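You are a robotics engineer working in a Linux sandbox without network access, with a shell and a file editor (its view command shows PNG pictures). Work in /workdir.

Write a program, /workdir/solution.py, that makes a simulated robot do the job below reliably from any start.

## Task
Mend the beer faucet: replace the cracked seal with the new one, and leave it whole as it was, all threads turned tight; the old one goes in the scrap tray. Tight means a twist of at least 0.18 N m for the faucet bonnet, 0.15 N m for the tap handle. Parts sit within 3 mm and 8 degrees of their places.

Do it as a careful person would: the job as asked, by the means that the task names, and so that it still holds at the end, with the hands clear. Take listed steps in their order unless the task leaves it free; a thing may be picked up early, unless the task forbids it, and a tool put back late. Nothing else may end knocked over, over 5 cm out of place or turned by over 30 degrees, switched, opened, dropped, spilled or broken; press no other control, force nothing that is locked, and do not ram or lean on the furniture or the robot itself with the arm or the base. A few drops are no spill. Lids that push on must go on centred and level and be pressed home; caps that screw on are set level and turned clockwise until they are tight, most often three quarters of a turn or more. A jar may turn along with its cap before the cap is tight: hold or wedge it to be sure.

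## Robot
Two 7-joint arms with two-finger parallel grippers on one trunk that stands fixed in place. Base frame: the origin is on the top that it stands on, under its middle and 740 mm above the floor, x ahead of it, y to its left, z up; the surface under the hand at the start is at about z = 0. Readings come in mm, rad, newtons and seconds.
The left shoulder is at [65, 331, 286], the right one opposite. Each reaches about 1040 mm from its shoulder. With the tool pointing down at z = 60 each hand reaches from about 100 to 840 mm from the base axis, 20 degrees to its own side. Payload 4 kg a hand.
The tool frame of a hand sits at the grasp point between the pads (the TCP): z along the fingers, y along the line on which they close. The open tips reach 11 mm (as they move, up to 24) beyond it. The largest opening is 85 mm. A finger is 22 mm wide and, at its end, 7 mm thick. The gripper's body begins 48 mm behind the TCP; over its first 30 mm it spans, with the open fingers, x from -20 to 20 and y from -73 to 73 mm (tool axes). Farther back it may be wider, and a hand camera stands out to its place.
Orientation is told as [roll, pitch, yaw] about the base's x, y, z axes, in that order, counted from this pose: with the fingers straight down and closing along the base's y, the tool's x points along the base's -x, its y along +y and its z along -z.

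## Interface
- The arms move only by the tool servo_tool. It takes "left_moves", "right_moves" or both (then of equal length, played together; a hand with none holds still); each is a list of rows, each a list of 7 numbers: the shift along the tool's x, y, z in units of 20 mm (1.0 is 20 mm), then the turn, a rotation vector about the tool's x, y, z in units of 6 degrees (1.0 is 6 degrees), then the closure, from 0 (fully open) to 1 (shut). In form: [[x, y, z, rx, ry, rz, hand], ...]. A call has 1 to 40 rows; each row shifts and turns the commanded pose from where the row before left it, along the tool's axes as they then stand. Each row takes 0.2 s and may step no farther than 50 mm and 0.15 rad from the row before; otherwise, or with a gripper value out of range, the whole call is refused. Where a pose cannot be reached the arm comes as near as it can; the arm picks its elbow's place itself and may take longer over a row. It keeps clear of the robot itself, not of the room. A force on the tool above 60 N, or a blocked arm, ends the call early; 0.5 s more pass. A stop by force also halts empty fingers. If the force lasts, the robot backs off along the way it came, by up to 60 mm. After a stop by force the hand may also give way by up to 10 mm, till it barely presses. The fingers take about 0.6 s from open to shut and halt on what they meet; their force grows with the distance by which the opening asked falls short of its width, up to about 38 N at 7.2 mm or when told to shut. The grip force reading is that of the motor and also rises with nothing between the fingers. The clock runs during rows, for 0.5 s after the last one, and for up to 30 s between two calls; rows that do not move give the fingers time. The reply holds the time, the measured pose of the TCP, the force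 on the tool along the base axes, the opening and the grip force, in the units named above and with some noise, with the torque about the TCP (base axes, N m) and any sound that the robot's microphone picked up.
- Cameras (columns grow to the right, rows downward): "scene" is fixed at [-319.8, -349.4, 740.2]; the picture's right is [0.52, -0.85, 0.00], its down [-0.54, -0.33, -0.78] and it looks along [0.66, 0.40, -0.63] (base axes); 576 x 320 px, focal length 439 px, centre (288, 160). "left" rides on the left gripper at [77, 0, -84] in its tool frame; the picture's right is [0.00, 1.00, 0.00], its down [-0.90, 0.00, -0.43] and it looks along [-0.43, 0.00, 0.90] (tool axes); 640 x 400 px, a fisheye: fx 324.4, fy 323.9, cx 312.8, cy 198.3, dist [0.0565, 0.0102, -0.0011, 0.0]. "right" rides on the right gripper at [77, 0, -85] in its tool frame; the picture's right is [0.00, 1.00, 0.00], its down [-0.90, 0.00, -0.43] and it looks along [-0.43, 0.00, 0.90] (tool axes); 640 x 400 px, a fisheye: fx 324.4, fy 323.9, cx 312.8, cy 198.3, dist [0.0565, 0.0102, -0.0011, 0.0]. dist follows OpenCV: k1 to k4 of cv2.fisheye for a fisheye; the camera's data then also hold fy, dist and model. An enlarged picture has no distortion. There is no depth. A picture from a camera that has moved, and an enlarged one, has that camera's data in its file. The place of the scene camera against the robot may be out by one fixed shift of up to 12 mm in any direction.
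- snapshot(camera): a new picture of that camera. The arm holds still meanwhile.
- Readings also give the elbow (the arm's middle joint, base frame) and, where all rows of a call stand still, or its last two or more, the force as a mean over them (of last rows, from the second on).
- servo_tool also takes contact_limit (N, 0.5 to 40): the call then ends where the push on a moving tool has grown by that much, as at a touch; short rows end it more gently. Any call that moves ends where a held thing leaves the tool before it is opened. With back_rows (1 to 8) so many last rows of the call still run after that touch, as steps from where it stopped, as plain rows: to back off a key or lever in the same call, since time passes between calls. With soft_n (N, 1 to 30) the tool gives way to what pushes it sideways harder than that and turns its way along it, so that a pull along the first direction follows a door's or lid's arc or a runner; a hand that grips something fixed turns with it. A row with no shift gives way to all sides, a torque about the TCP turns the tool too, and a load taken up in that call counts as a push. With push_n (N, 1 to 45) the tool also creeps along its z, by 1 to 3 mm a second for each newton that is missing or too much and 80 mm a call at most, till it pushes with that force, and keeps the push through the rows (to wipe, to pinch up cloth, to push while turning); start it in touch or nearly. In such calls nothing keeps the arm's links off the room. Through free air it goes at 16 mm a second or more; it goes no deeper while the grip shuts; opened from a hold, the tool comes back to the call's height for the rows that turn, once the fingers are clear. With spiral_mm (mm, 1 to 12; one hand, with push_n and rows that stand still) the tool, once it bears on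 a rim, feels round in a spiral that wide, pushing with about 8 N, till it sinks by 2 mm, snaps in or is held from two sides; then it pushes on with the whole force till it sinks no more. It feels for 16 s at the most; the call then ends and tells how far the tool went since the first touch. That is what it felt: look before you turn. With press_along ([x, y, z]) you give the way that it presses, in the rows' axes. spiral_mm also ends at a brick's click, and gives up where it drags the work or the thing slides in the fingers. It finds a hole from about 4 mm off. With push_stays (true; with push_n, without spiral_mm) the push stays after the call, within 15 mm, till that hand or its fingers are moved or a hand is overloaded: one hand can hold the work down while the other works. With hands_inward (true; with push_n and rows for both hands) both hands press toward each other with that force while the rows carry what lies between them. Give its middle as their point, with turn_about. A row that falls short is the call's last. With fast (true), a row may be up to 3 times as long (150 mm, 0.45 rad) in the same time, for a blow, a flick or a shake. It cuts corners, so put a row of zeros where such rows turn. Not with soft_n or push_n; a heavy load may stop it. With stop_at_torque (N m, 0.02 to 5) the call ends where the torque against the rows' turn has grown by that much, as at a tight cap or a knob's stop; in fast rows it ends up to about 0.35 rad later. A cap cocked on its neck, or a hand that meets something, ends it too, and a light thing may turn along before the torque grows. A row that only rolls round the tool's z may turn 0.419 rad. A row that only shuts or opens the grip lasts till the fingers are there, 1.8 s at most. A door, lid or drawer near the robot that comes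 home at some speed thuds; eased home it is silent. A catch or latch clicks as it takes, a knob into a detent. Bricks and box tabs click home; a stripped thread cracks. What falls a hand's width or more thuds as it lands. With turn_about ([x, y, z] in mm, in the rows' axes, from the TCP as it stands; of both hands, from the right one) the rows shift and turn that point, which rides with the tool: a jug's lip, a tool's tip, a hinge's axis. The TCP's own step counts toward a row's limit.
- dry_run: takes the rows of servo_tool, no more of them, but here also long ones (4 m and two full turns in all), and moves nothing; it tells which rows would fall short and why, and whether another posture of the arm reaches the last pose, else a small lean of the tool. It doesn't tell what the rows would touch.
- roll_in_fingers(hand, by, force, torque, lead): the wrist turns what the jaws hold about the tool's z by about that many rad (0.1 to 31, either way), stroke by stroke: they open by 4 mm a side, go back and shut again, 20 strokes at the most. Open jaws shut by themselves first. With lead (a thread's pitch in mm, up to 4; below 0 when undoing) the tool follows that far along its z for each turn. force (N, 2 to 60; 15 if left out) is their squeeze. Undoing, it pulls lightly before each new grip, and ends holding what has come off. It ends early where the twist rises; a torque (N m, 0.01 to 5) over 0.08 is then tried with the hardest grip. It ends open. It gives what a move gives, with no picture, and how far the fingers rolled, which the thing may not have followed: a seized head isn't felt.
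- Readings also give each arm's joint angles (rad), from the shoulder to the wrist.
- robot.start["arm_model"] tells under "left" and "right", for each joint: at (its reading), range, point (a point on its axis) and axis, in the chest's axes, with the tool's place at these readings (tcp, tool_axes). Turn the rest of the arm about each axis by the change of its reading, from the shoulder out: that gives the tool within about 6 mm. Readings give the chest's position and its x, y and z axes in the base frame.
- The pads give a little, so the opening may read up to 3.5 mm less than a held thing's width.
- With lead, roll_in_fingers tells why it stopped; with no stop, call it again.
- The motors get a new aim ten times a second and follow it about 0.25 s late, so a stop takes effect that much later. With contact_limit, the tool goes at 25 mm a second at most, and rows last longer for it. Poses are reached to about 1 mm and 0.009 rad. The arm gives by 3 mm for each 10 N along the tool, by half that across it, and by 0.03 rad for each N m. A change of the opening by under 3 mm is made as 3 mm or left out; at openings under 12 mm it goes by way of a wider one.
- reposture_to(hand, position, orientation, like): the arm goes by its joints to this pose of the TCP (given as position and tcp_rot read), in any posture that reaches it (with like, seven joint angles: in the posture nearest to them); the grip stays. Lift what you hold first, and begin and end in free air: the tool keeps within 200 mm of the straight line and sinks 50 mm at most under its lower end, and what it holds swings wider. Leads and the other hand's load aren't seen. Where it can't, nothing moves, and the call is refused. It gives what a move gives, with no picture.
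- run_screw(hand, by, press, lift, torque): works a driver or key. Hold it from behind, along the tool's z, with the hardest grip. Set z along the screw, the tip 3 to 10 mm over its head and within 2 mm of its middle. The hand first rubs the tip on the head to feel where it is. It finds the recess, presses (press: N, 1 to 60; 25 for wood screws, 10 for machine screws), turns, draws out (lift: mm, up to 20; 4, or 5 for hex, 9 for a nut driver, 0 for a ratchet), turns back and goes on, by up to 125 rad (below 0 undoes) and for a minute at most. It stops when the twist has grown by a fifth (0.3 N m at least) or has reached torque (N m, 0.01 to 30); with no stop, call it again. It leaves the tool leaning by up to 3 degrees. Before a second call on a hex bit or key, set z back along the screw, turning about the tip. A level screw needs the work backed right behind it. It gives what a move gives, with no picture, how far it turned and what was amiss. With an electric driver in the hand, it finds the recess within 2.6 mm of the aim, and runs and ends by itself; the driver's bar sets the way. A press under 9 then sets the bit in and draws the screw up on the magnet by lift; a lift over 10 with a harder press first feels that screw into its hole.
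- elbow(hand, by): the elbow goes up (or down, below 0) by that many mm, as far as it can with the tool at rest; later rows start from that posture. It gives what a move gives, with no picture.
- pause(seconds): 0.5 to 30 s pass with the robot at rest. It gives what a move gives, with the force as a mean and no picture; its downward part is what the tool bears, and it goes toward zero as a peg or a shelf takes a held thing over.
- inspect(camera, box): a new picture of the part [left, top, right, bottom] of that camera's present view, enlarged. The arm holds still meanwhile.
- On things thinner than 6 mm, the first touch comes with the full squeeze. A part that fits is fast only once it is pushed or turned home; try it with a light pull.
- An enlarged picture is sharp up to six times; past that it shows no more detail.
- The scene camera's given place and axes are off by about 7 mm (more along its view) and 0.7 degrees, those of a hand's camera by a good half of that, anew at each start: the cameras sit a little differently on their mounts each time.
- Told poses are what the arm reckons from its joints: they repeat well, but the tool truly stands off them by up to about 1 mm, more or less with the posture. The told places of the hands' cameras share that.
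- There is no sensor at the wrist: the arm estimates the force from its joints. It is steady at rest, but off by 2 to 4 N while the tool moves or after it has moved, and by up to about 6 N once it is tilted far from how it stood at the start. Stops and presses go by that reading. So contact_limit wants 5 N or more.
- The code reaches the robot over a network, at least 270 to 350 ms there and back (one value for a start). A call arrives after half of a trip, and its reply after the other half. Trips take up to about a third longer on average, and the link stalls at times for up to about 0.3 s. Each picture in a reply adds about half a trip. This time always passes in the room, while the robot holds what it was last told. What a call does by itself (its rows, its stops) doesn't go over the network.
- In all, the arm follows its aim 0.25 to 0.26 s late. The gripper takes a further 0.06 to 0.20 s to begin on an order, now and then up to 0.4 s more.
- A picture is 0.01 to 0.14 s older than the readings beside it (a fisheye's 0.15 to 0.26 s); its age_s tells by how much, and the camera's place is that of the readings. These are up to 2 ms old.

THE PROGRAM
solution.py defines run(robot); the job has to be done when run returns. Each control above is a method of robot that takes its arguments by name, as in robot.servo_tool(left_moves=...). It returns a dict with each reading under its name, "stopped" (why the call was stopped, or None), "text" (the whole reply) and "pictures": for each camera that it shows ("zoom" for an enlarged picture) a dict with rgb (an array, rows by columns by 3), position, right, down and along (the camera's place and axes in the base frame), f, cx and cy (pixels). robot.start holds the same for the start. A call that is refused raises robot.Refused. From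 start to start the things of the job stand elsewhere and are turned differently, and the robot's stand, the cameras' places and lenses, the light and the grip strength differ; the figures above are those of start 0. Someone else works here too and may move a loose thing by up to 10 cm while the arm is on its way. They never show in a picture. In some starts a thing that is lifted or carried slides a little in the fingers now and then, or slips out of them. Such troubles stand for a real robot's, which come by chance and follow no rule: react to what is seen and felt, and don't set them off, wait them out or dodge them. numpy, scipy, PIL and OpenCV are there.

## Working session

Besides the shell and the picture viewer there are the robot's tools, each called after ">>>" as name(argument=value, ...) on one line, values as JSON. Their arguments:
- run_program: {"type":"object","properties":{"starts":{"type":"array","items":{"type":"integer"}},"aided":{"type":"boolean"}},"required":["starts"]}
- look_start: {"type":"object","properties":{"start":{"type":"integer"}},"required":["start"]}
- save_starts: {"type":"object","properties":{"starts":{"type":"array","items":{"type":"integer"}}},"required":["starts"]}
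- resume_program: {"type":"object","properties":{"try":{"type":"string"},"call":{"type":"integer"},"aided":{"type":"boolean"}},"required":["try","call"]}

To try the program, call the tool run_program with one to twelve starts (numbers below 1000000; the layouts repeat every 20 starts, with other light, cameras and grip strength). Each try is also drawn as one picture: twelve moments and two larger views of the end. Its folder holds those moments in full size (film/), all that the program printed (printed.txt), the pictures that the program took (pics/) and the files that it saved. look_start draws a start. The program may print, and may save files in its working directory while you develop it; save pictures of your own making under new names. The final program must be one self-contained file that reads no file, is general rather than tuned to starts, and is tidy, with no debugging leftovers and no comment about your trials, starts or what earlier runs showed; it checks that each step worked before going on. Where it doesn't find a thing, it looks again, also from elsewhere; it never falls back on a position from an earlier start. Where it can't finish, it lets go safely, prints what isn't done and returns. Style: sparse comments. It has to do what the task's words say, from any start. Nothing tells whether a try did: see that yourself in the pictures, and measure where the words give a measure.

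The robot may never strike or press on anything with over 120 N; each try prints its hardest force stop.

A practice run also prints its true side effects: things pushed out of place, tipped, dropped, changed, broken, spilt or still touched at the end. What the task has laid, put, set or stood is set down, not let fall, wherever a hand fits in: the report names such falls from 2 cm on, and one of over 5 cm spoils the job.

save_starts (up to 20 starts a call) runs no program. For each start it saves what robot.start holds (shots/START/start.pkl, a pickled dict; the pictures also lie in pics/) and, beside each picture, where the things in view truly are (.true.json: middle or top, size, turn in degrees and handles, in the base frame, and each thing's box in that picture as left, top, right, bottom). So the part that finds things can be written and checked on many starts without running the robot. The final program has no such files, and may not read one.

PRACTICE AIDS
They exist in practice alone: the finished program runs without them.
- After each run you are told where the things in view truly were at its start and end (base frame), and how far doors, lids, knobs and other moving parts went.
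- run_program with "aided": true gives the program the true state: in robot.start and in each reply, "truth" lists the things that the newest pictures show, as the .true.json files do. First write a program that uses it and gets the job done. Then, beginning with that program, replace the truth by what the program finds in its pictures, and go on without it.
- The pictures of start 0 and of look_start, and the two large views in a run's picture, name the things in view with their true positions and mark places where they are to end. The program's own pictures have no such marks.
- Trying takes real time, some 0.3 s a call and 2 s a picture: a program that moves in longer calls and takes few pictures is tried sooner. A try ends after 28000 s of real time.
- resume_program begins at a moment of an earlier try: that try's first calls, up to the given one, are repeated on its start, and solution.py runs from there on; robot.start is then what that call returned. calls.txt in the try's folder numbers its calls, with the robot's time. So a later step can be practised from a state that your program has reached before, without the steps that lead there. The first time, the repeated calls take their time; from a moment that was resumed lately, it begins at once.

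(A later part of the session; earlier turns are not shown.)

```bash
cd /workdir && cat src/0_head.py src/1_parts.py src/2_vision.py
```

```text
"""Replaces the cracked seal of a beer faucet. Lengths are in mm, angles in rad."""
from functools import cached_property

import cv2
import numpy as np
from scipy import ndimage
from scipy.spatial.transform import Rotation

X, Y, UP = np.eye(3)
DOWN = np.diag([-1.0, 1.0, -1.0])
TIP = 24.0  # how far the closed fingers reach beyond the TCP
SWING = 2.35  # how far the wrist rolls to either side of its middle
LEANS = (0, -0.26, 0.26, -0.52, 0.52, -0.79, 0.79, 1.0)
PITCH = 1.25
TIGHT = 0.25  # N m


class Trouble(Exception):
    """The job cannot go on."""


class Setback(Exception):
    """A step went wrong and may be tried again."""


def wrap(angle):
    return (angle + np.pi) % (2 * np.pi) - np.pi


def unit(vector):
    return vector / (np.linalg.norm(vector, axis=-1, keepdims=True) + 1e-12)


def at(xy, z):
    return np.array([xy[0], xy[1], z], float)


def apart(a, b):
    return np.linalg.norm((a - b)[..., :2], axis=-1)


def turned(yaw, tilt=0.0, spin=0.0):
    return Rotation.from_euler('ZYZ', [yaw, tilt, spin]).as_matrix()


def tool_axes(yaw, lean=0.0):
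    return turned(yaw, lean) @ DOWN


def grid(*spans, step):
    """All shifts along the given (direction, half range) pairs."""
    counts = np.meshgrid(*[np.arange(-(half // step), half // step + 1) * step for _, half in spans])
    return sum(count.reshape(-1, 1) * direction for count, (direction, _) in zip(counts, spans))


def along(start, end, spacing):
    """Evenly spaced points on a set of segments, with their directions."""
    length = np.linalg.norm(end - start, axis=1)
    reach = np.cumsum(length)
    s = np.arange(spacing / 2, reach[-1], spacing)
    i = np.searchsorted(reach, s)
    way = (end - start)[i] / length[i, None]
    return end[i] - way * (reach[i] - s)[:, None], way


class Pose:
    def __init__(self, position, axes=None):
        self.position = np.array(position, float)
        self.axes = np.eye(3) if axes is None else axes

    def __call__(self, points):
        return points @ self.axes.T + self.position

    def __mul__(self, other):
        return Pose(self(other.position), self.axes @ other.axes)

    def local(self, points):
        return (points - self.position) @ self.axes

    def inverse(self):
        return Pose(self.local(np.zeros(3)), self.axes.T)

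    def moved(self, twist):
        return Pose(self.position + twist[:3], Rotation.from_rotvec(twist[3:]).as_matrix() @ self.axes)


# Colours are the logarithms of red and blue over green, and of lightness, each relative to the table top.
def is_table(red, blue, light):
    return (np.abs(red) < 0.11) & (np.abs(blue) < 0.12) & (light > -0.9) & (light < 0.55)


def is_red(red, blue, light):
    return (red > 0.7) & (blue > -0.55)


def is_green(red, blue, light):
    return (red < -0.2) & (blue < -0.4)


def is_brown(red, blue, light):
    return (red > 0.33) & (blue < -0.35) & (light < 0.2)


def is_brass(red, blue, light):
    return (red > 0.1) & (red < 0.65) & (blue < -0.28)


def is_white(red, blue, light):
    return (np.abs(red - 0.15) < 0.14) & (np.abs(blue + 0.17) < 0.14) & (light > -0.2)


def is_chrome(red, blue, light):
    return (np.abs(red - 0.15) < 0.14) & (np.abs(blue + 0.15) < 0.16) & (light > -1.2)


def is_black(red, blue, light):
    return light < -1.0


class Part:
    """A turned part: a closed (radius, height) outline swept round z in flat sides.

    seat is the height of its foot in the whole faucet, hold that of the TCP over its foot in a straight grip.
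    """

    def __init__(self, name, outline, colour, seat, hold=25.5, turns=0, sides=32):
        self.name, self.colour, self.seat, self.hold, self.turns, self.sides = name, colour, seat, hold, turns, sides
        outline = np.array(outline, float)
        self.radius, self.height = outline.max(0)
        self.opening = 2 * self.radius + 14
        self.loose = seat + turns * PITCH
        self.reversible = not turns
        self.spins = (0.0, 0.26, 0.52) if sides == 8 else (0.0,)
        self.section = np.zeros((int(self.height * 8) + 2, int(self.radius * 8) + 4), np.uint8)
        cv2.fillPoly(self.section, [np.rint(outline * 8).astype(np.int32)], 1)
        self.section = cv2.erode(self.section, np.ones((3, 3), np.uint8), borderType=cv2.BORDER_REPLICATE)
        self.section[[0, -1]] = 0
        angle = np.arange(sides) * 2 * np.pi / sides
        corner = np.c_[np.cos(angle), np.sin(angle)] / np.cos(np.pi / sides)
        self.corners = np.array([np.c_[r * corner, np.full(sides, z)] for r, z in outline])
        slope = unit(np.roll(outline, -1, 0) - outline)
        out = unit(corner + np.roll(corner, -1, 0))
        self.normals = np.array([np.c_[dz * out, np.full(sides, -dr)] for dr, dz in slope])
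        rims = (self.corners + np.roll(self.corners, -1, 1)) / 2
        self.middles = (rims + np.roll(rims, -1, 0)) / 2
        self.areas = np.linalg.norm(self.middles - rims, axis=2) * np.linalg.norm(self.middles[..., :2], axis=2)
        self.sharp = np.sum(slope * np.roll(slope, 1, 0), 1) < 0.75

    def centre(self, pose):
        return pose(self.height / 2 * UP)

    def lowest(self, pose):
        return pose(self.corners)[..., 2].min()

    def highest(self, pose):
        return pose(self.corners)[..., 2].max()

    def spun(self, pose):
        return [Pose(pose.position, pose.axes @ turned(spin)) for spin in self.spins]

    def contains(self, points):
        x, y, z = np.moveaxis(points, -1, 0)
        side = 2 * np.pi / self.sides
        r = np.hypot(x, y) * np.cos(np.arctan2(y, x) % side - side / 2)
        rows, columns = self.section.shape
        return self.section[np.clip(np.rint(z * 8), 0, rows - 1).astype(int),
                            np.clip(np.rint(r * 8), 0, columns - 1).astype(int)] > 0

    def edges(self, eye, spacing):
        front = np.sum((eye - self.corners) * self.normals, 2) > 0
        rims = (front != np.roll(front, 1, 0)) | (front & self.sharp[:, None])
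        flanks = front != np.roll(front, 1, 1)
        start = np.r_[self.corners[rims], self.corners[flanks]]
        end = np.r_[np.roll(self.corners, -1, 1)[rims], np.roll(self.corners, -1, 0)[flanks]]
        return along(start, end, spacing)


def tube(inner, outer, height):
    return [(inner, 0), (outer, 0), (outer, height), (inner, height)]


STEM = Part('stem', [(0, 60), (10.3, 60), (10.3, 68.7), (4.47, 68.7), (4.47, 103.3), (3.95, 103.3), (3.95, 112.3),
                     (3, 114), (0, 114)], is_chrome, 0)
OLD_SEAL = Part('cracked seal', tube(5.27, 9.15, 9), is_brown, 68.8)
NEW_SEAL = Part('new seal', tube(5.27, 9.15, 9), is_green, 68.8)
RING = Part('friction ring', tube(5.25, 9.12, 8), is_white, 78)
BONNET = Part('bonnet', [(11.5, 0), (14.7, 0), (14.7, 26), (5.46, 26), (5.46, 22), (11.5, 22)], is_chrome, 64, 31, 3)
FERRULE = Part('ferrule', tube(5.27, 10.5, 12), is_brass, 90, 26)
HANDLE = Part('handle', [(4, 0), (11.03, 0), (11.03, 14), (9.67, 26), (13.27, 62), (10.22, 68), (0, 68), (0, 14),
                         (4, 14)], is_black, 102, 57, 4, sides=8)


class Shape:
    """Parts on one axis, each with the height of its foot. Those in `others` only cover the rest."""

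    def __init__(self, shown, others=()):
        self.shown, self.all = shown, {**dict(others), **shown}

    def open_to(self, eye, points):
        rays = points[:, None] + unit(eye - points)[:, None] * np.geomspace(0.4, 110, 70)[:, None]
        return ~np.any([part.contains(rays - foot * UP).any(1) for part, foot in self.all.items()], 0)

    def edges(self, eye, spacing):
        points, ways = [], []
        for part, foot in self.shown.items():
            p, w = part.edges(eye - foot * UP, spacing)
            points.append(p + foot * UP)
            ways.append(w)
        points, ways = np.vstack(points), np.vstack(ways)
        seen = self.open_to(eye, points)
        return points[seen], ways[seen]

    def faces(self, eye, part):
        points = part.middles + self.all[part] * UP
        area = part.areas * np.sum(unit(eye - points) * part.normals, 2)
        points, area = points[area > 0], area[area > 0]
        seen = self.open_to(eye, points)
        return points[seen], area[seen]


class Plate:
    """The faucet's base plate, with the stem at the origin and the back of the faucet along x."""
    corners = np.array([(-42, -50, 5), (78, -50, 5), (78, 50, 5), (-42, 50, 5)], float)

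    def edges(self, eye, spacing):
        return along(self.corners, np.roll(self.corners, -1, 0), spacing)


class View:
    def __init__(self, picture, hand):
        self.hand, self.rgb = hand, picture['rgb']
        self.tool, self.width = hand.pose, hand.width
        self.told = Pose(picture['position'], np.c_[picture['right'], picture['down'], picture['along']])
        self.focal = np.array([picture['f'], picture.get('fy', picture['f'])])
        self.centre = np.array([picture['cx'], picture['cy']])
        self.bend = picture.get('dist')
        self.size = np.array(self.rgb.shape[1::-1])
        self.smooth = cv2.GaussianBlur(self.rgb.astype(np.float32), (0, 0), 0.9)
        self.tone = np.sqrt(self.smooth / 255 + 0.02)
        self.maps = {}

    @cached_property
    def tint(self):
        red, green, blue = np.moveaxis(np.log(self.smooth + 6), -1, 0)
        return np.dstack([red - green, blue - green, (red + green + blue) / 3])

    def tints(self, points):
        return sample(self.tint, self.project(points.reshape(len(points), -1, 3))).reshape(points.shape)

    def matches(self, colour, points):
        return colour(*np.moveaxis(self.tints(points) - self.hand.table, -1, 0)) & self.shows(points)

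    def coloured(self, shape, part, pose):
        """The share of the part's visible surface that has the part's colour."""
        points, area = shape.faces(pose.local(self.camera().position), part)
        if not len(points):
            return 0.0
        return area @ self.matches(part.colour, pose(points)) / (area @ self.shows(pose(points)) + 1e-6)

    def camera(self, mount=None):
        mount = self.hand.mount if mount is None else mount
        return self.told.moved((mount.reshape(2, 3) @ self.tool.axes.T).ravel())

    def project(self, points, mount=None):
        p = self.camera(mount).local(points)
        if self.bend is None:
            return self.centre + self.focal * p[..., :2] / np.maximum(p[..., 2:], 1e-3)
        r = np.linalg.norm(p[..., :2], axis=-1, keepdims=True) + 1e-9
        t = np.arctan2(r, p[..., 2:])
        return self.centre + self.focal * p[..., :2] / r * t * np.polyval([*self.bend[::-1], 1.0], t * t)

    def scale(self, point):
        return self.focal[0] / np.linalg.norm(point - self.told.position)

    def shows(self, points, margin=3):
        pixels = self.project(points)
        inside = np.all((pixels > margin) & (pixels < self.size - 1 - margin), -1)
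        return inside & ~self.behind_fingers(points)

    def behind_fingers(self, points):
        eye, p = self.tool.local(self.camera().position), self.tool.local(points)
        hidden = np.zeros(p.shape[:-1], bool)
        for x in (12.0, 0.0, -12.0):
            t = (eye[0] - x) / np.maximum(eye[0] - p[..., 0], 1e-3)
            y, z = np.abs(eye[1] + t * (p[..., 1] - eye[1])), eye[2] + t * (p[..., 2] - eye[2])
            inner = (self.width / 2 - 1.2) * np.minimum((z + 70) / 45, 1)
            hidden |= (t < 1.02) & (z < TIP + 1) & (y > inner) & (y < self.width / 2 + 16 + np.maximum(-z, 0))
        return hidden

    def outline(self, shape, pose, spacing):
        points, ways = shape.edges(pose.local(self.camera().position), spacing)
        seen = self.shows(pose(points))
        points, ways = points[seen], ways[seen]
        pixels = self.project(pose(points))
        ahead = unit(self.project(pose(points + 0.05 * ways)) - pixels)
        return points, pixels, ahead[:, ::-1] * [1, -1]

    def edge_map(self, shrink):
        """How clearly an edge lies at each pixel, for eight directions of its normal."""
        if shrink not in self.maps:
            tone = cv2.resize(self.tone, None, fx=1 / shrink, fy=1 / shrink, interpolation=cv2.INTER_AREA)
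            dx, dy = (cv2.Sobel(tone, -1, *d, scale=0.25) for d in ((1, 0), (0, 1)))
            power = np.sum(dx * dx + dy * dy, 2) + 1e-9
            layers = []
            for a in np.arange(8) * np.pi / 8:
                part = np.sum((dx * np.cos(a) + dy * np.sin(a)) ** 2, 2)
                layer = (part / (part + 0.05 ** 2) * (part / power) ** 4).astype(np.float32)
                layers.append(np.pad((cv2.dilate(layer, np.ones((3, 3))) + layer) / 2, 1))
            self.maps[shrink] = np.array(layers)
        return self.maps[shrink]

    def scores(self, shape, pose, shifts, step):
        """How well the shape's edges are borne out, for each shift of the pose."""
        points, _, normals = self.outline(shape, pose, 2.0)
        if len(points) < 12:
            return np.zeros(len(shifts))
        shrink = max(1, int(0.55 * step * self.scale(pose.position) + 0.5))
        layers = self.edge_map(shrink)
        direction = np.rint(np.arctan2(normals[:, 1], normals[:, 0]) * 8 / np.pi).astype(int) % 8
        pixels = (self.project(pose(points) + shifts[:, None]) + 0.5) / shrink + 1
        pixels = np.clip(pixels, 0, np.array(layers.shape[:0:-1]) - 1).astype(int)
        return layers[direction, pixels[..., 1], pixels[..., 0]].mean(1)

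    def nearest_edges(self, pixels, normals, reach):
        steps = np.arange(-np.ceil(reach) - 1.5, np.ceil(reach) + 2, 0.5)
        line = pixels[:, None] + steps[:, None] * normals[:, None]
        aside = normals[:, None, ::-1] * [1.5, -1.5]
        tone = sum(sample(self.tone, line + k * aside) for k in (-1, 0, 1)) / 3
        slope = np.linalg.norm(tone[:, 2:] - tone[:, :-2], axis=2)
        left, mid, right, steps = slope[:, :-2], slope[:, 1:-1], slope[:, 2:], steps[2:-2]
        peak = (mid >= left) & (mid > right)
        weight = peak * mid / (mid + 0.03) * np.exp(-(steps / reach) ** 2)
        best = np.arange(len(pixels)), weight.argmax(1)
        offset = steps[best[1]] + 0.25 * (right - left)[best] / np.maximum((2 * mid - left - right)[best], 1e-6)
        return offset, np.clip(peak[best] * mid[best] / 0.02 - 0.3, 0, 1)


def sample(image, pixels):
    pixels = pixels.astype(np.float32)
    return cv2.remap(image, pixels[..., 0], pixels[..., 1], cv2.INTER_LINEAR, borderMode=cv2.BORDER_REPLICATE)


def refine(shape, pose, views, slack, mount_slack=None, reaches=(1.6, 1.0, 0.6, 0.4)):
    """Fits the shape's edges to the views. Returns the pose, the camera's mount and the share of edge that fits."""
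    slack = np.asarray(slack, float)
    n, start = len(slack), views[0].hand.mount
    mount_slack = np.zeros((0, 6)) if mount_slack is None else mount_slack
    guess, share = np.zeros(n + len(mount_slack)), 0.0

    def state(x):
        return pose.moved(x[:n] @ slack), start + x[n:] @ mount_slack

    def gaps(x):
        now, mount = state(x)
        return np.concatenate([np.sum((view.project(now(points), mount) - found) * normals, 1)
                               for view, points, found, normals in pairs])

    for reach in reaches:
        now, mount = state(guess)
        pairs, weights, spread = [], [], []
        for view in views:
            points, _, normals = view.outline(shape, now, 1.2)
            if len(points) < 10:
                continue
            pixels, scale = view.project(now(points), mount), view.scale(now.position)
            offset, weight = view.nearest_edges(pixels, normals, max(reach * scale, 2.0))
            pairs.append((view, points, pixels + offset[:, None] * normals, normals))
            weights.append(weight)
            spread.append(np.full(len(points), max(0.3 * reach * scale, 0.6)))
        if not pairs:
            break
        weights, spread = np.concatenate(weights), np.concatenate(spread)
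        for _ in range(4):
            gap = gaps(guess)
            slopes = np.array([gaps(guess + step) - gap for step in np.eye(len(guess)) * 1e-3]) * 1e3
            trust = weights / (spread ** 2 + gap ** 2) / (1 + (gap / spread) ** 2)
            guess -= np.linalg.solve(slopes * trust @ slopes.T + np.eye(len(guess)), slopes * trust @ gap + guess)
        share = np.mean(weights * (np.abs(gaps(guess)) < 2 * spread))
    return (*state(guess), share)


def best_fit(shape, poses, view, shifts, step, slack, tries=3):
    found = []
    for pose in poses:
        score = view.scores(shape, pose, shifts, step)
        for _ in range(tries):
            i = score.argmax()
            found.append((score[i], Pose(pose.position + shifts[i], pose.axes)))
            score[np.linalg.norm(shifts - shifts[i], axis=1) < 2.5 * step] = 0
    found.sort(key=lambda item: -item[0])
    fits = [refine(shape, pose, [view], slack) for _, pose in found[:tries]]
    pose, _, share = max(fits, key=lambda fit: fit[2])
    return pose, share
```

```bash
cd /workdir && cat src/3_finding.py src/4_hand.py
```

```text
CELL = 3.0
CELLS = np.dstack(np.meshgrid(np.arange(-150, 700, CELL), np.arange(-520, 520, CELL), [0.0], indexing='ij'))


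def table_colour(views):
    points = at([250, 0], 0) + grid((X, 150), (Y, 250), step=10)
    return np.median(np.vstack([view.tints(points)[view.shows(points)] for view in views]), 0)


def peaks(score, count, gap):
    """The table points at the highest hills of a map."""
    top = (score == ndimage.maximum_filter(score, int(2 * gap / CELL) + 1)) & (score > 0.02)
    return CELLS[top][np.argsort(-score[top])[:count]]


def handle_places(views):
    """Where something black and slim stands at the height of the tap handle, best first."""
    black, seen = 0.0, 0.0
    for view in views:
        for z in (115, 135, 155):
            black = black + view.matches(HANDLE.colour, CELLS + z * UP)
            seen = seen + view.shows(CELLS + z * UP)
    share = black / np.maximum(seen, 2.5 * len(views)) * (CELLS[..., 0] > 90)
    return peaks(ndimage.gaussian_filter(share, 6 / CELL) - ndimage.gaussian_filter(share, 20 / CELL), 3, 40)


def calibrate(place, close, wide):
    """Finds the faucet's axis and the true mount of the hand camera from views taken at several rolls."""
    hand, shape = close[0].hand, Shape({part: part.seat for part in (BONNET, FERRULE, HANDLE)})
    poses, shifts = HANDLE.spun(Pose(place)), grid((X, 15), (Y, 15), (UP, 12), step=1.5)
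    hand.mount = np.zeros(6)
    fits = [best_fit(shape, poses, view, shifts, 1.5, np.diag([2, 2, 2, 0, 0, 0.15]))[0] for view in close]
    rows = np.vstack([np.c_[-view.tool.axes, X, Y] for view in close])
    solved = np.linalg.lstsq(rows, np.concatenate([fit.position for fit in fits]), rcond=None)[0]
    hand.mount[:3] = solved[:3]
    spin = np.angle(sum(np.exp(8j * np.arctan2(fit.axes[1, 0], fit.axes[0, 0])) for fit in fits)) / 8
    pose, hand.mount, share = refine(shape, Pose(at(solved[3:], 0), turned(spin)), close + wide,
                                     np.diag([2, 2, 0.1, 0, 0, 0.05]), np.diag([3, 3, 3, 0.006, 0.006, 0.006]))
    return pose.position, share


def faucet_pose(axis, views):
    poses = [Pose(at(axis, 0), turned(yaw)) for yaw in np.arange(0, 2 * np.pi, 0.03)]
    return max(poses, key=lambda pose: sum(view.scores(Plate(), pose, np.zeros((1, 3)), 3)[0] for view in views))


def tray_in(views):
    """The pose of the red tray's rim, or None."""
    points = CELLS + 22 * UP
    red, seen = sum(view.matches(is_red, points) for view in views), sum(view.shows(points) for view in views)
    labels, count = ndimage.label(ndimage.binary_opening(red > 0.55 * seen, np.ones((2, 2))))
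    for label in np.argsort(-np.bincount(labels.ravel())[1:])[:3] + 1:
        middle, size, angle = cv2.minAreaRect(CELLS[labels == label][:, :2].astype(np.float32))
        if np.all(np.abs(np.sort(size) - [85, 110]) < 14):
            return Pose(at(middle, 0), turned(np.radians(angle + (90 if size[0] < size[1] else 0))))
    return None


def likely_places(part, views, where=True):
    """Where a patch of the part's colour and size lies on the table, best first."""
    points = CELLS + 0.7 * part.radius * UP
    score = 0.0
    for view in views:
        match = view.matches(part.colour, points).astype(float)
        score = score + (ndimage.gaussian_filter(match, 0.8 * part.radius / CELL)
                         - ndimage.gaussian_filter(match, 2 * part.radius / CELL))
    return peaks(where * score / len(views), 8, 1.5 * part.radius)


def resting(part, place, floor):
    """The poses in which a part can rest on a flat top: upright, on its side and, if that differs, on its head."""
    upright, on_head = ([turned(spin, tilt) for spin in part.spins] for tilt in (0, np.pi))
    on_side = [turned(yaw, np.pi / 2, np.pi / 8) for yaw in np.arange(12 if part.reversible else 24) * np.pi / 12]
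    for ways in (upright, on_side, on_head)[:2 if part.reversible else 3]:
        yield [Pose(at(place - axes[:, 2] * part.height / 2, floor - part.lowest(Pose([0, 0, 0], axes))), axes)
               for axes in ways]


def slid(pose, view, direction, by):
    """The pose moved along its line of sight, so far that it has gone `by` in the given direction."""
    ray = pose.position - view.camera().position
    return Pose(pose.position + ray * by / (ray @ direction), pose.axes)


def outside(points, pose, half, rounding, top):
    """The signed distance from a block with rounded corners that stands on the table."""
    beyond = np.abs(pose.local(points)[..., :2]) - half
    flat = np.linalg.norm(np.maximum(beyond, 0), axis=-1) + np.minimum(beyond.max(-1), 0) - rounding
    return corner_distance(flat, points[..., 2] - top)


def corner_distance(flat, up):
    return np.hypot(np.maximum(flat, 0), np.maximum(up, 0)) + np.minimum(np.maximum(flat, up), 0)


def signed_distance(mask):
    return (ndimage.distance_transform_edt(~mask) - ndimage.distance_transform_edt(mask)) * CELL


class Bench:
    """What stands where: the faucet, the tray, the loose parts, and a flat map of all other things."""

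    def __init__(self, views, faucet, tray, shoulders):
        self.faucet, self.tray, self.shoulders = faucet, tray, shoulders
        self.axis = faucet.position
        self.stack = [OLD_SEAL, RING, BONNET, FERRULE, HANDLE]
        self.loose = {}
        bare = np.any([view.matches(is_table, CELLS) for view in views], 0)
        self.taken = ~(bare | (outside(CELLS, *self.plate()) < 8) | (outside(CELLS, tray, (55, 42), 0, 22) < 10))
        self.chart()

    def chart(self):
        """Small footprints count as low things; wide ones, and what was not seen, as tall."""
        self.low = signed_distance(self.taken)
        self.tall = signed_distance(self.taken & (signed_distance(self.low < -60) < 90))

    def mark(self, place, radius, taken):
        self.taken[apart(CELLS, place) < radius] = taken
        self.chart()

    def top(self):
        return HANDLE.seat + HANDLE.height if HANDLE in self.stack else STEM.height

    def plate(self):
        return self.faucet * Pose(18 * X), (60, 50), 0, 5

    def blocks(self, but):
        yield self.plate()
        for x, half, top in ((20, (57, 13), 60), (41, (20, 20), 68), (45.5, (4, 30), 70)):
            yield self.faucet * Pose(x * X), half, 0, top
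        yield self.faucet, (0, 0), 15, self.top()
        for side in (-1, 1):
            yield self.tray * Pose(side * 53.5 * X), (1.5, 42.5), 0, 22
            yield self.tray * Pose(side * 41 * Y), (55, 1.5), 0, 22
        for post in (np.zeros(3), *self.shoulders):
            yield Pose(at(post, 0)), (0, 0), 55, 400
        for part, pose in self.loose.items():
            if part is not but:
                x, y, _ = pose.axes[:, 2] * part.height / 2
                flat = Pose(at(part.centre(pose), 0), turned(np.arctan2(y, x)))
                yield flat, (np.hypot(x, y), 0), part.radius, part.highest(pose)

    def charted(self, chart, points):
        index = np.moveaxis((points - CELLS[0, 0])[..., :2], -1, 0) / CELL
        return ndimage.map_coordinates(chart, index, order=1, mode='nearest')

    def room(self, points, but=None, floor=0.0):
        """The distance of each point from the nearest thing that rises above the floor."""
        distances = [outside(points, *block) for block in self.blocks(but) if block[-1] > floor + 1]
        distances.append(corner_distance(self.charted(self.low, points), points[..., 2] - 24))
        distances.append(self.charted(self.tall, points) + points[..., 2] / 3)
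        return np.min(distances, 0)

    def in_tray(self, point):
        return np.all(np.abs(self.tray.local(point)[:2]) < [50, 38])

    def floor(self, place):
        point = at(place, -50)
        if self.in_tray(point):
            return 4.0
        if outside(point, *self.plate()) < 0:
            return 5.0
        return 12.0 if self.charted(self.low, point[None])[0] < -11 else 0.0

    def free_spots(self, shoulder):
        """Places to set a part down, best first."""
        reach, near = apart(CELLS, shoulder), apart(CELLS, self.axis)
        awkward = sum(np.maximum(excess, 0) for excess in (310 - reach, reach - 620, 120 - CELLS[..., 0], 120 - near))
        room = np.minimum(self.room(CELLS), outside(CELLS, self.tray, (55, 42), 0, 100))
        return peaks((np.minimum(room, 55) - 0.4 * awkward - 0.06 * near + 100) * (room > 25), 4, 25)

    def fit(self, part, view, poses, span, loose):
        """Fits a part that rests near the given poses. Returns its pose and how well the view bears it out."""
        shape, step = Shape({part: 0}), max(1.0, 1.5 / view.scale(poses[0].position), span / 16)
        slack = np.diag([2, 2, 3, 0.15, 0.15, 0.2] if loose else [2, 2, 1, 0.015, 0.015, 0.1])
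        pose, share = best_fit(shape, poses, view, grid((X, span), (Y, span), step=step), step, slack)
        share *= min(1.0, view.coloured(shape, part, pose) / 0.35)
        return slid(pose, view, UP, self.floor(part.centre(pose)) - part.lowest(pose)), share

    def fit_anyhow(self, part, view, place):
        fits = [self.fit(part, view, poses, 8 + part.height / 3, True) for poses in resting(part, place, self.floor(place))]
        return max(fits, key=lambda fit: fit[1] + 0.05 * (fit is fits[0]))

    def candidates(self, part, view):
        """Poses in which the view shows something like the part, best first."""
        places = likely_places(part, [view], (self.tall > -15) & (apart(CELLS, view.told.position) < 420))
        fits = sorted((self.fit_anyhow(part, view, place) for place in places), key=lambda fit: -fit[1])
        return [pose for pose, share in fits if share > 0.4]


class Hand:
    """One arm with its gripper and camera. A stance is a place of the TCP with the tool's yaw and lean."""

    def __init__(self, robot, side):
        self.robot, self.side = robot, side
        self.sign = 1.0 if side == 'left' else -1.0
        self.shoulder = at(robot.start['arm_model'][side]['point'][0], 0)
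        self.rest = np.array([300, self.sign * 490, 450])
        self.closure, self.mount, self.table = 0.0, np.zeros(6), None
        self.read(robot.start)
        self.sync()
        self.lens = View(robot.start['pictures'][side], self)

    def read(self, reply):
        axes = Rotation.from_euler('xyz', reply[self.side + '_tcp_rot']).as_matrix() @ DOWN
        self.pose = Pose(reply[self.side + '_position'], axes)
        self.width, self.stopped = reply[self.side + '_width'], reply.get('stopped') or ''
        return reply

    def sync(self, share=1.0):
        """Moves the reckoned commanded pose toward the measured one."""
        self.aim = self.pose if share == 1.0 else self.aim.moved(share * self.lag())

    def lag(self):
        turn = Rotation.from_matrix(self.pose.axes @ self.aim.axes.T).as_rotvec()
        return np.r_[self.pose.position - self.aim.position, turn]

    def mid_yaw(self, point):
        """The yaw at which the wrist's roll is in the middle of its range."""
        x, y, _ = point - self.shoulder
        return np.arctan2(y, x) - np.pi

    @property
    def stance(self):
        mid, (x, y, _) = self.mid_yaw(self.aim.position), self.aim.axes[:, 1]
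        yaw = mid + wrap(np.arctan2(-x, y) - mid)
        ahead, _, up = self.aim.axes[:, 2] @ turned(yaw)
        return self.aim.position, yaw, np.arctan2(-ahead, -up)

    def rows(self, way, step, turn=0.14):
        rows, pose, last = [], self.aim, np.hstack(self.stance)
        for stance in way:
            change = np.hstack(stance) - last
            count = int(max(np.linalg.norm(change[:3]) / step, np.linalg.norm(change[3:]) / turn)) + 1
            for goal in last + np.outer(np.arange(1, count + 1) / count, change):
                ahead = Pose(goal[:3], tool_axes(*goal[3:]))
                rows.append(self.row(pose.inverse() * ahead))
                pose = ahead
            last = last + change
        return rows

    def row(self, step):
        turn = Rotation.from_matrix(step.axes).as_rotvec(degrees=True)
        return [*(step.position / 20).tolist(), *(turn / 6).tolist(), self.closure]

    def still(self, count=1):
        return [[0.0] * 6 + [self.closure]] * count

    def play(self, rows, **options):
        """Runs the rows and tells whether they ran to their end."""
        for i in range(0, len(rows), 40):
            self.read(self.robot.servo_tool(**{self.side + '_moves': rows[i:i + 40]}, **options))
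            start = self.aim
            for row in np.array(rows[i:i + 40]):
                self.aim = self.aim * Pose(row[:3] * 20, Rotation.from_rotvec(row[3:6] * 6, degrees=True).as_matrix())
            if "row's line" in self.stopped:
                line = unit(self.aim.position - start.position)
                self.aim = Pose(start.position + line * ((self.pose.position - start.position) @ line), self.aim.axes)
            elif self.stopped or 'push_n' in options:
                self.sync()
            if self.stopped:
                return False
        return True

    def move(self, *way):
        """Goes through free air along the stances and tells whether it got there."""
        way = [stance for stance in way for _ in range(2)]
        for _ in range(3):
            if not self.play(self.rows(way, 40)):
                return False
            if np.all(np.linalg.norm(self.lag().reshape(2, 3), axis=1) < [2, 0.015]):
                self.sync(0.25)
                return True
            self.sync()
            way = way[-2:]
        return False

    def feel(self, point, limit=8, step=4):
        """Goes slowly toward the point and tells whether it got there without a touch."""
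        return self.play(self.rows([(point, *self.stance[1:])], step), contact_limit=limit)

    def roll(self, yaw, rise=0.0):
        angle = self.stance[1] - yaw
        count = int(abs(angle) / 0.4) + 1
        return self.play(self.still() + [self.row(Pose(-rise / count * UP, turned(angle / count)))] * count)

    def set_jaws(self, opening):
        """Sets the opening for the rows to come."""
        self.closure = float(np.clip(1 - opening / 85, 0, 1))

    def jaws(self, opening):
        self.set_jaws(opening)
        self.play(self.still())

    def unfold(self, point):
        """Goes to the point with the elbow up and the wrist's roll in its middle."""
        yaw = self.mid_yaw(point)
        like = [float(-self.sign * (yaw + np.pi)), 0.2, 0.0, 1.5, 0.0, 1.45, 0.0]
        try:
            self.read(self.robot.reposture_to(hand=self.side, position=[float(v) for v in point],
                                              orientation=[0.0, 0.0, float(wrap(yaw))], like=like))
            self.sync()
        except self.robot.Refused:
            self.move((point, yaw, 0))

    def can_follow(self, way):
        reply = self.robot.dry_run(**{self.side + '_moves': self.rows(way, 400, 1.0)})
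        return 'every row is in reach' in reply['text']

    def feels_tight(self):
        reply = self.read(self.robot.roll_in_fingers(hand=self.side, by=0.8, force=38, torque=TIGHT, lead=PITCH))
        self.sync()
        return 'rose to the torque asked for' in reply['text']

    def look(self, point=None, radius=0.0):
        """A picture from the hand's camera: the whole view, or an enlarged one round the point."""
        if point is not None:
            point = self.lens.tool(self.pose.local(point))
            middle, half = self.lens.project(point), max(radius * self.lens.scale(point), 34)
            box = np.clip([middle - half, middle + half], 0, self.lens.size).astype(int)
            if np.all(box[1] - box[0] > half):
                return View(self.robot.inspect(camera=self.side, box=box.ravel().tolist())['pictures']['zoom'], self)
        return View(self.robot.snapshot(camera=self.side)['pictures'][self.side], self)


def hull(opening):
    """Points that fill the hand, the wrist and the camera's line of sight, in the tool frame."""
    w = opening / 2
    bodies = [  # sections as (z, least x, greatest x, greatest y)
        [(TIP, -11, 11, w + 8), (12, -11, 11, w + 14), (-20, -14, 14, w + 16), (-75, -20, 20, 68), (-100, -20, 20, 68)],
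        [(-87, -55, 98, 18), (-135, -55, 98, 18)],
        [(-140, -36, 78, 46), (-172, -36, 78, 46)],
        [(-105, -36, 36, 36), (-280, -36, 36, 36)],
        [(0, 11, 11, 0), (-84, 77, 77, 0)]]
    points = []
    for body in bodies:
        for first, second in zip(body, body[1:]):
            step = 8 if first[0] > -80 else 16
            for z, back, front, side in np.linspace(first, second, int((first[0] - second[0]) / step) + 2):
                points += [(x, y, z) for x in np.linspace(back, front, int((front - back) / step) + 2)
                           for y in np.linspace(-side, side, int(2 * side / step) + 2)]
    return np.array(points)


PAD = grid((X, 11), (UP, 18), step=1) + (TIP - 18) * UP


def grasp_point(part, pose, yaw, lean, aside):
    """Where the TCP must be for the pads to take a resting part without touching the top under it."""
    pad = PAD @ tool_axes(yaw, lean).T
    tips = part.hold - TIP if pose.axes[2, 2] > 0.8 else 1.5
    z = part.lowest(pose) + tips - pad[:, 2].min()
    middle = pose(max(part.height / 2, part.height - 16) * UP)
    level = pad[np.argsort(np.abs(z + pad[:, 2] - middle[2]), kind='stable')[:23]].mean(0)
    return at(middle - level, z) + aside * turned(yaw)[:, 0]


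def tilt_in(axes):
    """How far a part is tilted about the closing line, from its axes in the tool frame."""
    return np.arctan2(-axes[0, 2], -axes[2, 2])


def resting_lean(part, axes):
    """The lean at which a held part is best set down, after the quarter turns that it then still lacks to stand."""
    tilt = tilt_in(axes)
    rests = [(0, 0.0), (1, np.pi / 2), (1, -np.pi / 2), (0 if part.reversible else 2, np.pi)]
    return min((lacking, wrap(rest - tilt)) for lacking, rest in rests if -0.85 < wrap(rest - tilt) < 1.05)
```

```bash
cd /workdir && cat src/5_job.py
```

```text
class Job:
    def __init__(self, robot):
        self.robot = robot
        self.hands = [Hand(robot, 'right'), Hand(robot, 'left')]
        self.hand, self.bench = self.hands[0], None
        self.held, self.grip = None, None  # the part in the fingers, and its pose in the tool frame
        self.blocked, self.knocks = [], 0

    # Getting about

    def cruise(self):
        """The height of the TCP at which the hand and its load clear the faucet."""
        below = np.linalg.norm(self.grip(self.held.corners), axis=-1).max() if self.held else 0
        return (self.bench.top() if self.bench else 200) + 16 + max(below, TIP)

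    def way_to(self, point, yaw, lean):
        here, *angles = self.hand.stance
        if apart(point, here) < 12 and np.abs(np.subtract(angles, [yaw, lean])).max() < 0.16:
            return [(point, yaw, lean)]
        z = self.cruise()
        return [(at(here, max(z, here[2])), *angles), (at(point, max(z, point[2])), yaw, lean), (point, yaw, lean)]

    def go(self, point, yaw, lean=0.0):
        arrived = self.hand.move(*self.way_to(point, yaw, lean))
        self.knocks += 'force' in self.hand.stopped
        self.check_grip()
        if not arrived:
            self.blocked.append((point, yaw))
            raise (Trouble if self.knocks > 2 else Setback)('the arm did not get where it was going')

    def check_grip(self):
        hand, part = self.hand, self.held
        if part and (hand.width < 12 or 'left the tool' in hand.stopped):
            self.release()
            if apart(hand.pose.position, self.bench.axis) < 40:
                self.bench.stack.append(part)  # it may have fallen onto the stem
            raise Setback(f'the {part.name} left the fingers')

    def rolls(self, point):
        return self.hand.mid_yaw(point) + np.linspace(-SWING, SWING, 19)

    def choose(self, options, part, floor):
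        """Of options (cost, point, yaw, lean, detail), the best that the arm can reach with room round the hand."""
        hand, points = self.hand, hull(part.opening)

        def rated(cost, point, yaw, lean, detail):
            tool = Pose(point, tool_axes(yaw, lean))
            room = self.bench.room(tool(points), part, floor).min()
            cost += 0.1 * max(25 - room, 0) + max(6 - room, 0) + 0.3 * abs(yaw - hand.mid_yaw(point))
            cost += 0.2 * max(250 - apart(tool(-250 * UP), hand.shoulder), 0)
            cost += 6 * sum(apart(point, place) < 25 and abs(wrap(yaw - angle)) < 0.6 for place, angle in self.blocked)
            return cost, point, yaw, lean, detail

        for option in sorted((rated(*option) for option in options), key=lambda option: option[0])[:50]:
            if hand.can_follow(self.way_to(*option[1:4])):
                return option
        raise Setback(f'the place of the {part.name} is out of reach')

    def grasps(self, part, pose):
        """The options for taking a resting part; their detail is a shift along the pads."""
        x, y, z = pose.axes[:, 2]
        yaws, mid = self.rolls(pose.position), self.hand.mid_yaw(pose.position)
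        if abs(z) < 0.7:
            yaws = [mid + wrap(np.arctan2(y, x) + turn - mid) for turn in (0, np.pi)]
        for yaw in yaws:
            for lean in LEANS:
                lacking, next_lean = resting_lean(part, tool_axes(yaw, lean).T @ pose.axes)
                cost = 25 * lacking + 8 * max(abs(lean), abs(next_lean))
                for aside in (0, -5, 5) if lean == 0 else (0,):
                    yield cost + 0.4 * abs(aside), grasp_point(part, pose, yaw, lean, aside), yaw, lean, aside

    def placings(self, places, leans):
        """The options for setting the held part down; their detail is the place."""
        return [(2 * rank + 8 * abs(lean), self.placing(place, yaw, lean), yaw, lean, place)
                for rank, place in enumerate(places) for yaw in self.rolls(place) for lean in leans]

    def placing(self, place, yaw, lean):
        """Where the TCP is when the held part's middle is over the place and the part or a pad touches down."""
        tool = Pose(np.zeros(3), tool_axes(yaw, lean))
        lowest = min(self.held.lowest(tool * self.grip), tool(PAD)[:, 2].min())
        return place - at(self.held.centre(tool * self.grip), lowest)

    # Looking

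    def look_round(self, point, count, *zoom):
        hand, views = self.hand, []
        yaws = hand.mid_yaw(point) + np.linspace(-SWING, SWING, count)
        if hand.stance[1] > yaws.mean():
            yaws = yaws[::-1]
        self.go(point, yaws[0])
        for yaw in yaws:
            hand.roll(yaw)
            views.append(hand.look(*zoom))
        if hand.table is None:
            hand.table = table_colour(views)
        return views

    def survey(self):
        """Finds the faucet, the tray and the new seal roughly, and picks the arm that reaches them best."""
        for hand in self.hands:
            here, yaw, _ = hand.stance
            hand.move((at(here, max(here[2], 450)), yaw, 0))
        right, left = self.hands
        left.unfold(left.rest)
        right.unfold(np.array([320, -60, 420]))
        for lookout in ([320, -30, 350], [300, 130, 380], [330, -190, 380]):
            views = self.look_round(np.array(lookout), 6)
            places, tray = handle_places(views), tray_in(views)
            if len(places) and tray and self.map_table(views, places[0], tray):
                break
        if not self.bench:
            raise Trouble('the faucet or the scrap tray was not found')
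        self.go(right.rest, right.mid_yaw(right.rest))
        targets = [*self.bench.loose.values(), self.bench.tray * Pose(4 * UP)]
        self.hand = min(self.hands, key=lambda hand: self.effort(hand, targets))
        return places

    def map_table(self, views, axis, tray):
        """Makes a new map and tells whether the new seal is on it."""
        bench = self.bench = Bench(views, faucet_pose(axis, views), tray, [hand.shoulder for hand in self.hands])
        for place in likely_places(NEW_SEAL, views, bench.tall > -15)[:1]:
            bench.mark(place, 22, False)
            bench.loose[NEW_SEAL] = Pose(place)
        return NEW_SEAL in bench.loose

    def effort(self, hand, targets):
        self.hand, total = hand, 0.02 * max(350 - apart(self.bench.axis, hand.shoulder), 0)
        for pose in targets:
            total += 0.01 * max(350 - apart(pose.position, hand.shoulder), 0)
            try:
                total += self.choose(self.grasps(NEW_SEAL, pose), NEW_SEAL, pose.position[2])[0]
            except Setback:
                total += 1000
        return total

    def measure(self, places):
        """Measures the faucet closely, and with it the camera's mount, and maps the table anew."""
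        for place in places:
            wide = self.look_round(at(place, 300), 6)
            place = min([*handle_places(wide), place + 40 * X], key=lambda other: apart(other, place))
            axis, share = calibrate(place, self.look_round(at(place, 220), 4, at(place, 130), 58), wide)
            if share > 0.5:
                self.map_table(wide, axis, tray_in(wide) or self.bench.tray)
                return
        raise Trouble('the faucet was not recognised')

    def examine(self, part, pose):
        """Looks closely at a part that should rest at the pose. Notes where it is and returns that, or None."""
        bench, centre = self.bench, part.centre(pose)
        view = self.hand.look(centre, part.height / 2 + part.radius + 14)
        seen, share = bench.fit(part, view, part.spun(pose), 10, False)
        if share < 0.85:
            other, rival = bench.fit_anyhow(part, view, centre)
            if rival > share + 0.05:
                seen, share = other, rival
        bench.loose.pop(part, None)
        if share > 0.58:
            bench.loose[part] = seen
        return bench.loose.get(part)

    def find(self, part, near=None):
        """Searches the table for a part, first near the hand or the given place, then all round the faucet."""
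        hand, axis = self.hand, self.bench.axis
        lookouts = [hand.aim.position if near is None else near, axis]
        lookouts += [axis + 140 * turned(yaw)[:, 0] for yaw in np.arange(6) * np.pi / 3]
        for lookout in lookouts:
            for turn in (0, 2.1, -2.1):
                stance = at(lookout, 250), hand.mid_yaw(lookout) + turn, 0
                if self.bench.room(at(lookout, 100)[None])[0] > -20 and hand.can_follow(self.way_to(*stance)):
                    self.go(*stance)
                    hand.jaws(85)
                    for pose in self.bench.candidates(part, hand.look())[:3]:
                        if self.examine(part, pose):
                            return self.bench.loose[part]
        raise Trouble(f'the {part.name} was not found')

    def locate(self, part):
        return self.bench.loose.get(part) or self.find(part)

    def find_tray(self):
        bench = self.bench
        for lookout in (at(bench.axis, 300), at((bench.axis + bench.tray.position) / 2, 380)):
            tray = tray_in(self.look_round(lookout, 6))
            if tray:
                bench.tray = tray
                return
        raise Trouble('the scrap tray was not found')

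    def on_stem(self, part):
        """The height of the part's foot on the stem."""
        hand, axis, shape = self.hand, self.bench.axis, Shape({part: part.seat}, {STEM: 0})
        rises = np.arange(-2, STEM.height - part.seat, 0.7)[:, None] * UP
        for turn in (0, 1.6, -1.6):
            self.go(at(axis, self.cruise()), hand.mid_yaw(axis) + turn)
            view = hand.look(at(axis, part.seat + part.height / 2 + 8), part.height / 2 + 22)
            pose, share = best_fit(shape, part.spun(Pose(axis)), view, rises, 1, np.diag([0.3, 0.3, 2, 0.01, 0.01, 0.15]))
            rise = pose.position[2]
            if share > 0.62 and view.coloured(shape, part, pose) > 0.2 and rise > -3:
                return part.seat + (rise - 0.7 if rise > 3 else 0)
        self.bench.stack.remove(part)
        raise Setback(f'the {part.name} is not on the stem')

    def measure_grip(self):
        """Looks how the held part sits in the fingers."""
        part, tool = self.held, self.hand.pose
        expected, pads = tool * self.grip, tool * Pose(15 * UP)
        view = self.hand.look(part.centre(expected), part.height / 2 + part.radius + 14)
        poses = [pose for tilt in (0, -0.2, 0.2, -0.4, 0.4)
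                 for pose in part.spun(pads * Pose(np.zeros(3), turned(0, tilt)) * pads.inverse() * expected)]
        slack = np.diag([2, 0.7, 2, 0.02, 0.1, 0.15]) @ np.kron(np.eye(2), tool.axes.T)
        x, _, z = tool.axes.T
        pose, share = best_fit(Shape({part: 0}), poses, view, grid((x, 9), (z, 9), step=1), 1, slack)
        # One view tells depth only roughly, so a small slip along the fingers is not believed.
        slip = (pose.position - expected.position) @ z
        if share > 0.6:
            self.grip = tool.inverse() * (slid(pose, view, z, -slip) if abs(slip) < 2.5 else pose)

    def looks_like(self, colour, points):
        """Whether those of the points that the hand and its load leave in view have the colour."""
        view, part = self.hand.look(), self.held
        eye = view.camera().position
        aside = np.cross(unit(points - eye), part.centre(view.tool * self.grip) - eye)
        points = points[np.linalg.norm(aside, axis=1) > np.hypot(part.height / 2, part.radius) + 4]
        return not len(points) or view.matches(colour, points).sum() >= 0.88 * view.shows(points).sum()

    # Handling

    def descend(self, point):
        """Lowers the open hand to the point; a touch well above it means that something is in the way."""
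        hand = self.hand
        for _ in range(2):
            if hand.feel(point):
                return
            if hand.pose.position[2] < point[2] + 2.5:
                hand.play(hand.rows([(hand.aim.position + UP, *hand.stance[1:])], 2))
                return
        self.blocked.append((point, hand.stance[1]))
        raise Setback('something is in the way of the fingers')

    def hold(self, part, pose):
        """Notes that the fingers have closed on a part that stood at the pose; closing has centred it."""
        grip = self.hand.pose.inverse() * pose
        self.held, self.grip = part, Pose(grip.position - part.centre(grip)[1] * Y, grip.axes)
        self.check_grip()

    def release(self):
        part, self.held = self.held, None
        self.hand.jaws(max(self.hand.width + 10, part.opening))

    def pick(self, part):
        hand, bench = self.hand, self.bench
        pose = self.locate(part)
        del bench.loose[part]
        _, point, yaw, lean, aside = self.choose(self.grasps(part, pose), part, part.lowest(pose))
        clear = max(part.highest(pose) + TIP - point[2], 8)
        hand.set_jaws(part.opening)
        self.go(point + (clear + 45) * UP, yaw, lean)
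        for rise, tolerance in ((clear + 8, 10), (0, 3), (None, 3)):
            seen = self.examine(part, pose)
            if (not seen or apart(part.centre(seen), part.centre(pose)) > tolerance
                    or seen.axes[:, 2] @ pose.axes[:, 2] < 0.985):
                raise Setback(f'the {part.name} is not as it was last seen')
            pose = seen
            if rise is not None:
                self.descend(grasp_point(part, pose, yaw, lean, aside) + rise * UP)
        del bench.loose[part]
        hand.jaws(0)
        self.hold(part, pose)
        if abs(hand.width - 2 * part.radius) > 5:
            self.release()
            raise Setback(f'the {part.name} was gripped askew')

    def set_down(self, place, yaw, lean, area, colour):
        """Sets the held part on the place, provided that the area round it has the colour and nothing is in the way."""
        hand, part = self.hand, self.held
        point = self.placing(place, yaw, lean)
        for z in (self.cruise(), point[2] + 40):
            self.go(at(point, z), yaw, lean)
            if not self.looks_like(colour, place + area):
                return False
        tilt = tilt_in(self.grip.axes)
        self.measure_grip()
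        change = wrap(tilt - tilt_in(self.grip.axes))
        if abs(change) > 0.15:
            raise Setback(f'the {part.name} has turned in the fingers')
        lean += change
        point = self.placing(place, yaw, lean)
        self.go(point + 30 * UP, yaw, lean)
        for rise, limit, step in ((7, 8, 4), (-10, 7, 2)):
            hand.feel(point + rise * UP, limit, step)
            self.check_grip()
        if hand.pose.position[2] > point[2] + 9:
            return False
        pose = hand.pose * self.grip
        self.release()
        self.go(hand.aim.position + 50 * UP, yaw, lean)
        self.examine(part, Pose(pose.position + (place[2] - part.lowest(pose)) * UP, pose.axes))
        return True

    def park(self):
        spots = self.bench.free_spots(self.hand.shoulder)
        if not len(spots):
            raise Trouble('there is no free place on the table')
        _, lean = resting_lean(self.held, self.grip.axes)
        *_, yaw, lean, spot = self.choose(self.placings(spots, [lean]), self.held, 0)
        if not self.set_down(spot, yaw, lean, grid((X, 18), (Y, 18), step=3), is_table):
            self.bench.mark(spot, 20, True)
            raise Setback('a place on the table was not free')

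    def stroke(self, part, way):
        """Rolls back with open jaws, then turns the part: clockwise if `way` is 1, the other way if it is -1."""
        hand = self.hand
        mid, z = hand.mid_yaw(self.bench.axis), hand.aim.position[2]
        hand.set_jaws(part.opening)
        if hand.roll(mid + way * SWING):
            hand.set_jaws(0)
            if hand.roll(mid - way * SWING, max(-way * PITCH * SWING / np.pi, part.seat + part.hold - z)):
                return
        hand.jaws(part.opening)
        raise Setback(f'the hand was stopped while it turned the {part.name}')

    def take_off(self, part, foot):
        """Unscrews the part if it has a thread, and lifts it off the stem once it yields to a light pull."""
        hand, bench = self.hand, self.bench
        hand.set_jaws(part.opening)
        self.go(at(bench.axis, self.cruise()), hand.mid_yaw(bench.axis))
        self.descend(at(bench.axis, foot + part.hold))
        for count in range(1, 2 * part.turns + 3):
            if part.turns:
                self.stroke(part, -1)
            else:
                hand.jaws(0)
            if count * SWING / np.pi < part.turns - (foot - part.seat + 2) / PITCH:
                continue
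            start, grip = hand.stance, hand.pose.inverse() * Pose(at(bench.axis, hand.pose.position[2] - part.hold))
            if hand.feel(start[0] + 8 * UP, 10, 2) and hand.pose.position[2] > start[0][2] + 6:
                bench.stack.remove(part)
                self.hold(part, hand.pose * grip)
                return self.lift()
            if hand.width < 12 or 'left the tool' in hand.stopped:
                break
            hand.play(hand.rows([start], 3))
        hand.jaws(part.opening)
        raise Setback(f'the {part.name} did not come off')

    def lift(self):
        """Draws the held part straight up off the stem."""
        hand, part = self.hand, self.held
        for _ in range(2):
            done = hand.feel(at(hand.aim.position, self.cruise()), 12, 5)
            self.check_grip()
            if done:
                return
        self.release()
        self.bench.stack.append(part)
        raise Setback(f'the {part.name} caught on the stem')

    def holds_straight(self):
        lacking, lean = resting_lean(self.held, self.grip.axes)
        return not lacking and abs(lean) < 0.12

    def put_on(self, part):
        hand, bench = self.hand, self.bench
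        yaw = hand.mid_yaw(bench.axis)
        if self.holds_straight():
            self.go(at(bench.axis, self.cruise()), yaw)
            self.measure_grip()
        if not self.holds_straight():
            self.park()
            raise Setback(f'the {part.name} had to be gripped anew')
        _, lean = resting_lean(part, self.grip.axes)
        self.go(self.placing(at(bench.axis, STEM.height + 5), yaw, lean), yaw, lean)
        seated = self.placing(at(bench.axis, part.loose), yaw, lean)
        hand.feel(seated - 4 * UP, 8, 3)
        self.check_grip()
        if hand.pose.position[2] > seated[2] + 2.5:
            hand.play(hand.still(3), push_n=8, spiral_mm=3)
            self.check_grip()
        if hand.pose.position[2] > seated[2] + 4.5:
            self.lift()
            raise Setback(f'the {part.name} did not go onto the stem')
        self.release()
        bench.stack.append(part)

    def screw_on(self, part):
        """Turns the part home and tells whether it then resists the twist that counts as tight."""
        hand, axis = self.hand, self.bench.axis
        mid, needed = hand.mid_yaw(axis), int((part.turns + 0.4) * np.pi / SWING) + 1
        hand.set_jaws(part.opening)
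        self.go(at(axis, part.loose + part.hold), mid)
        for count in range(1, needed + 4):
            self.stroke(part, 1)
            if count >= needed:
                hand.set_jaws(part.opening)
                hand.roll(mid)
                tight = hand.feels_tight()
                hand.jaws(part.opening)
                self.go(at(axis, part.seat + part.hold), mid)
                if tight:
                    return True
        return False

    # The steps. Each takes up the work from whatever state a setback has left.

    def remove(self, part):
        if part in self.bench.stack:
            self.take_off(part, self.on_stem(part))
        if self.held:
            self.park()
        self.locate(part)

    def scrap(self, part):
        bench = self.bench
        if part in bench.stack:
            self.take_off(part, self.on_stem(part))
        elif not self.held:
            if bench.in_tray(part.centre(self.locate(part))):
                return
            self.pick(part)
        *_, yaw, lean, place = self.choose(self.placings([bench.tray(4 * UP)], LEANS), part, 4)
        if not self.set_down(place, yaw, lean, grid((X, 42), (Y, 30), step=6) @ bench.tray.axes.T, is_red):
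            self.find_tray()
            raise Setback('the scrap tray is not where it was')
        if not bench.in_tray(part.centre(self.locate(part))):
            raise Setback(f'the {part.name} is not in the scrap tray')

    def install(self, part):
        if part in self.bench.stack:
            self.check_seat(part, part.loose)
        else:
            if not self.held:
                self.pick(part)
            self.put_on(part)
        if part.turns and not self.screw_on(part):
            self.take_off(part, self.on_stem(part))
            raise Setback(f'the {part.name} did not get tight')
        self.check_seat(part, part.seat)

    def check_seat(self, part, seat):
        foot = self.on_stem(part)
        if foot > seat + 2:
            self.take_off(part, foot)
            raise Setback(f'the {part.name} did not sit in its place')

    def check_scrap(self, part):
        before = self.bench.loose.get(part)
        if before and apart(self.find(part, before.position).position, before.position) > 10:
            self.find_tray()
        self.scrap(part)

    def persist(self, step, part):
        for _ in range(12):
            try:
                return step(part)
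            except (Setback, self.robot.Refused) as setback:
                print(f'Trying again: {setback}.')
        raise Trouble('too many tries failed')

    def withdraw(self):
        """Sets down what is still held and takes the hand clear."""
        hand = self.hand
        for _ in range(3):
            try:
                if self.held:
                    self.park()
            except (Setback, Trouble, self.robot.Refused) as reason:
                print(f'While setting a part down: {reason}.')
        if self.held:
            hand.feel(at(hand.aim.position, TIP))
            self.release()
        here, yaw, lean = hand.stance
        hand.move((at(here, max(here[2], 260)), yaw, lean), (hand.rest, hand.mid_yaw(hand.rest), 0))


def run(robot):
    job = Job(robot)
    steps = [(f'take off the {part.name}', job.remove, part) for part in (HANDLE, FERRULE, BONNET, RING)]
    steps += [('put the cracked seal in the scrap tray', job.scrap, OLD_SEAL)]
    steps += [(f'fit the {part.name}', job.install, part) for part in (NEW_SEAL, RING, BONNET, FERRULE, HANDLE)]
    steps += [('check that the cracked seal is still in the tray', job.check_scrap, OLD_SEAL)]
    try:
        job.measure(job.survey())
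        while steps:
            job.persist(*steps[0][1:])
            steps.pop(0)
        print('The faucet is mended.')
    except (Trouble, Setback, robot.Refused) as reason:
        print(f'Stopped: {reason}. Not done: {"; ".join(name for name, *_ in steps)}.')
    job.withdraw()
```

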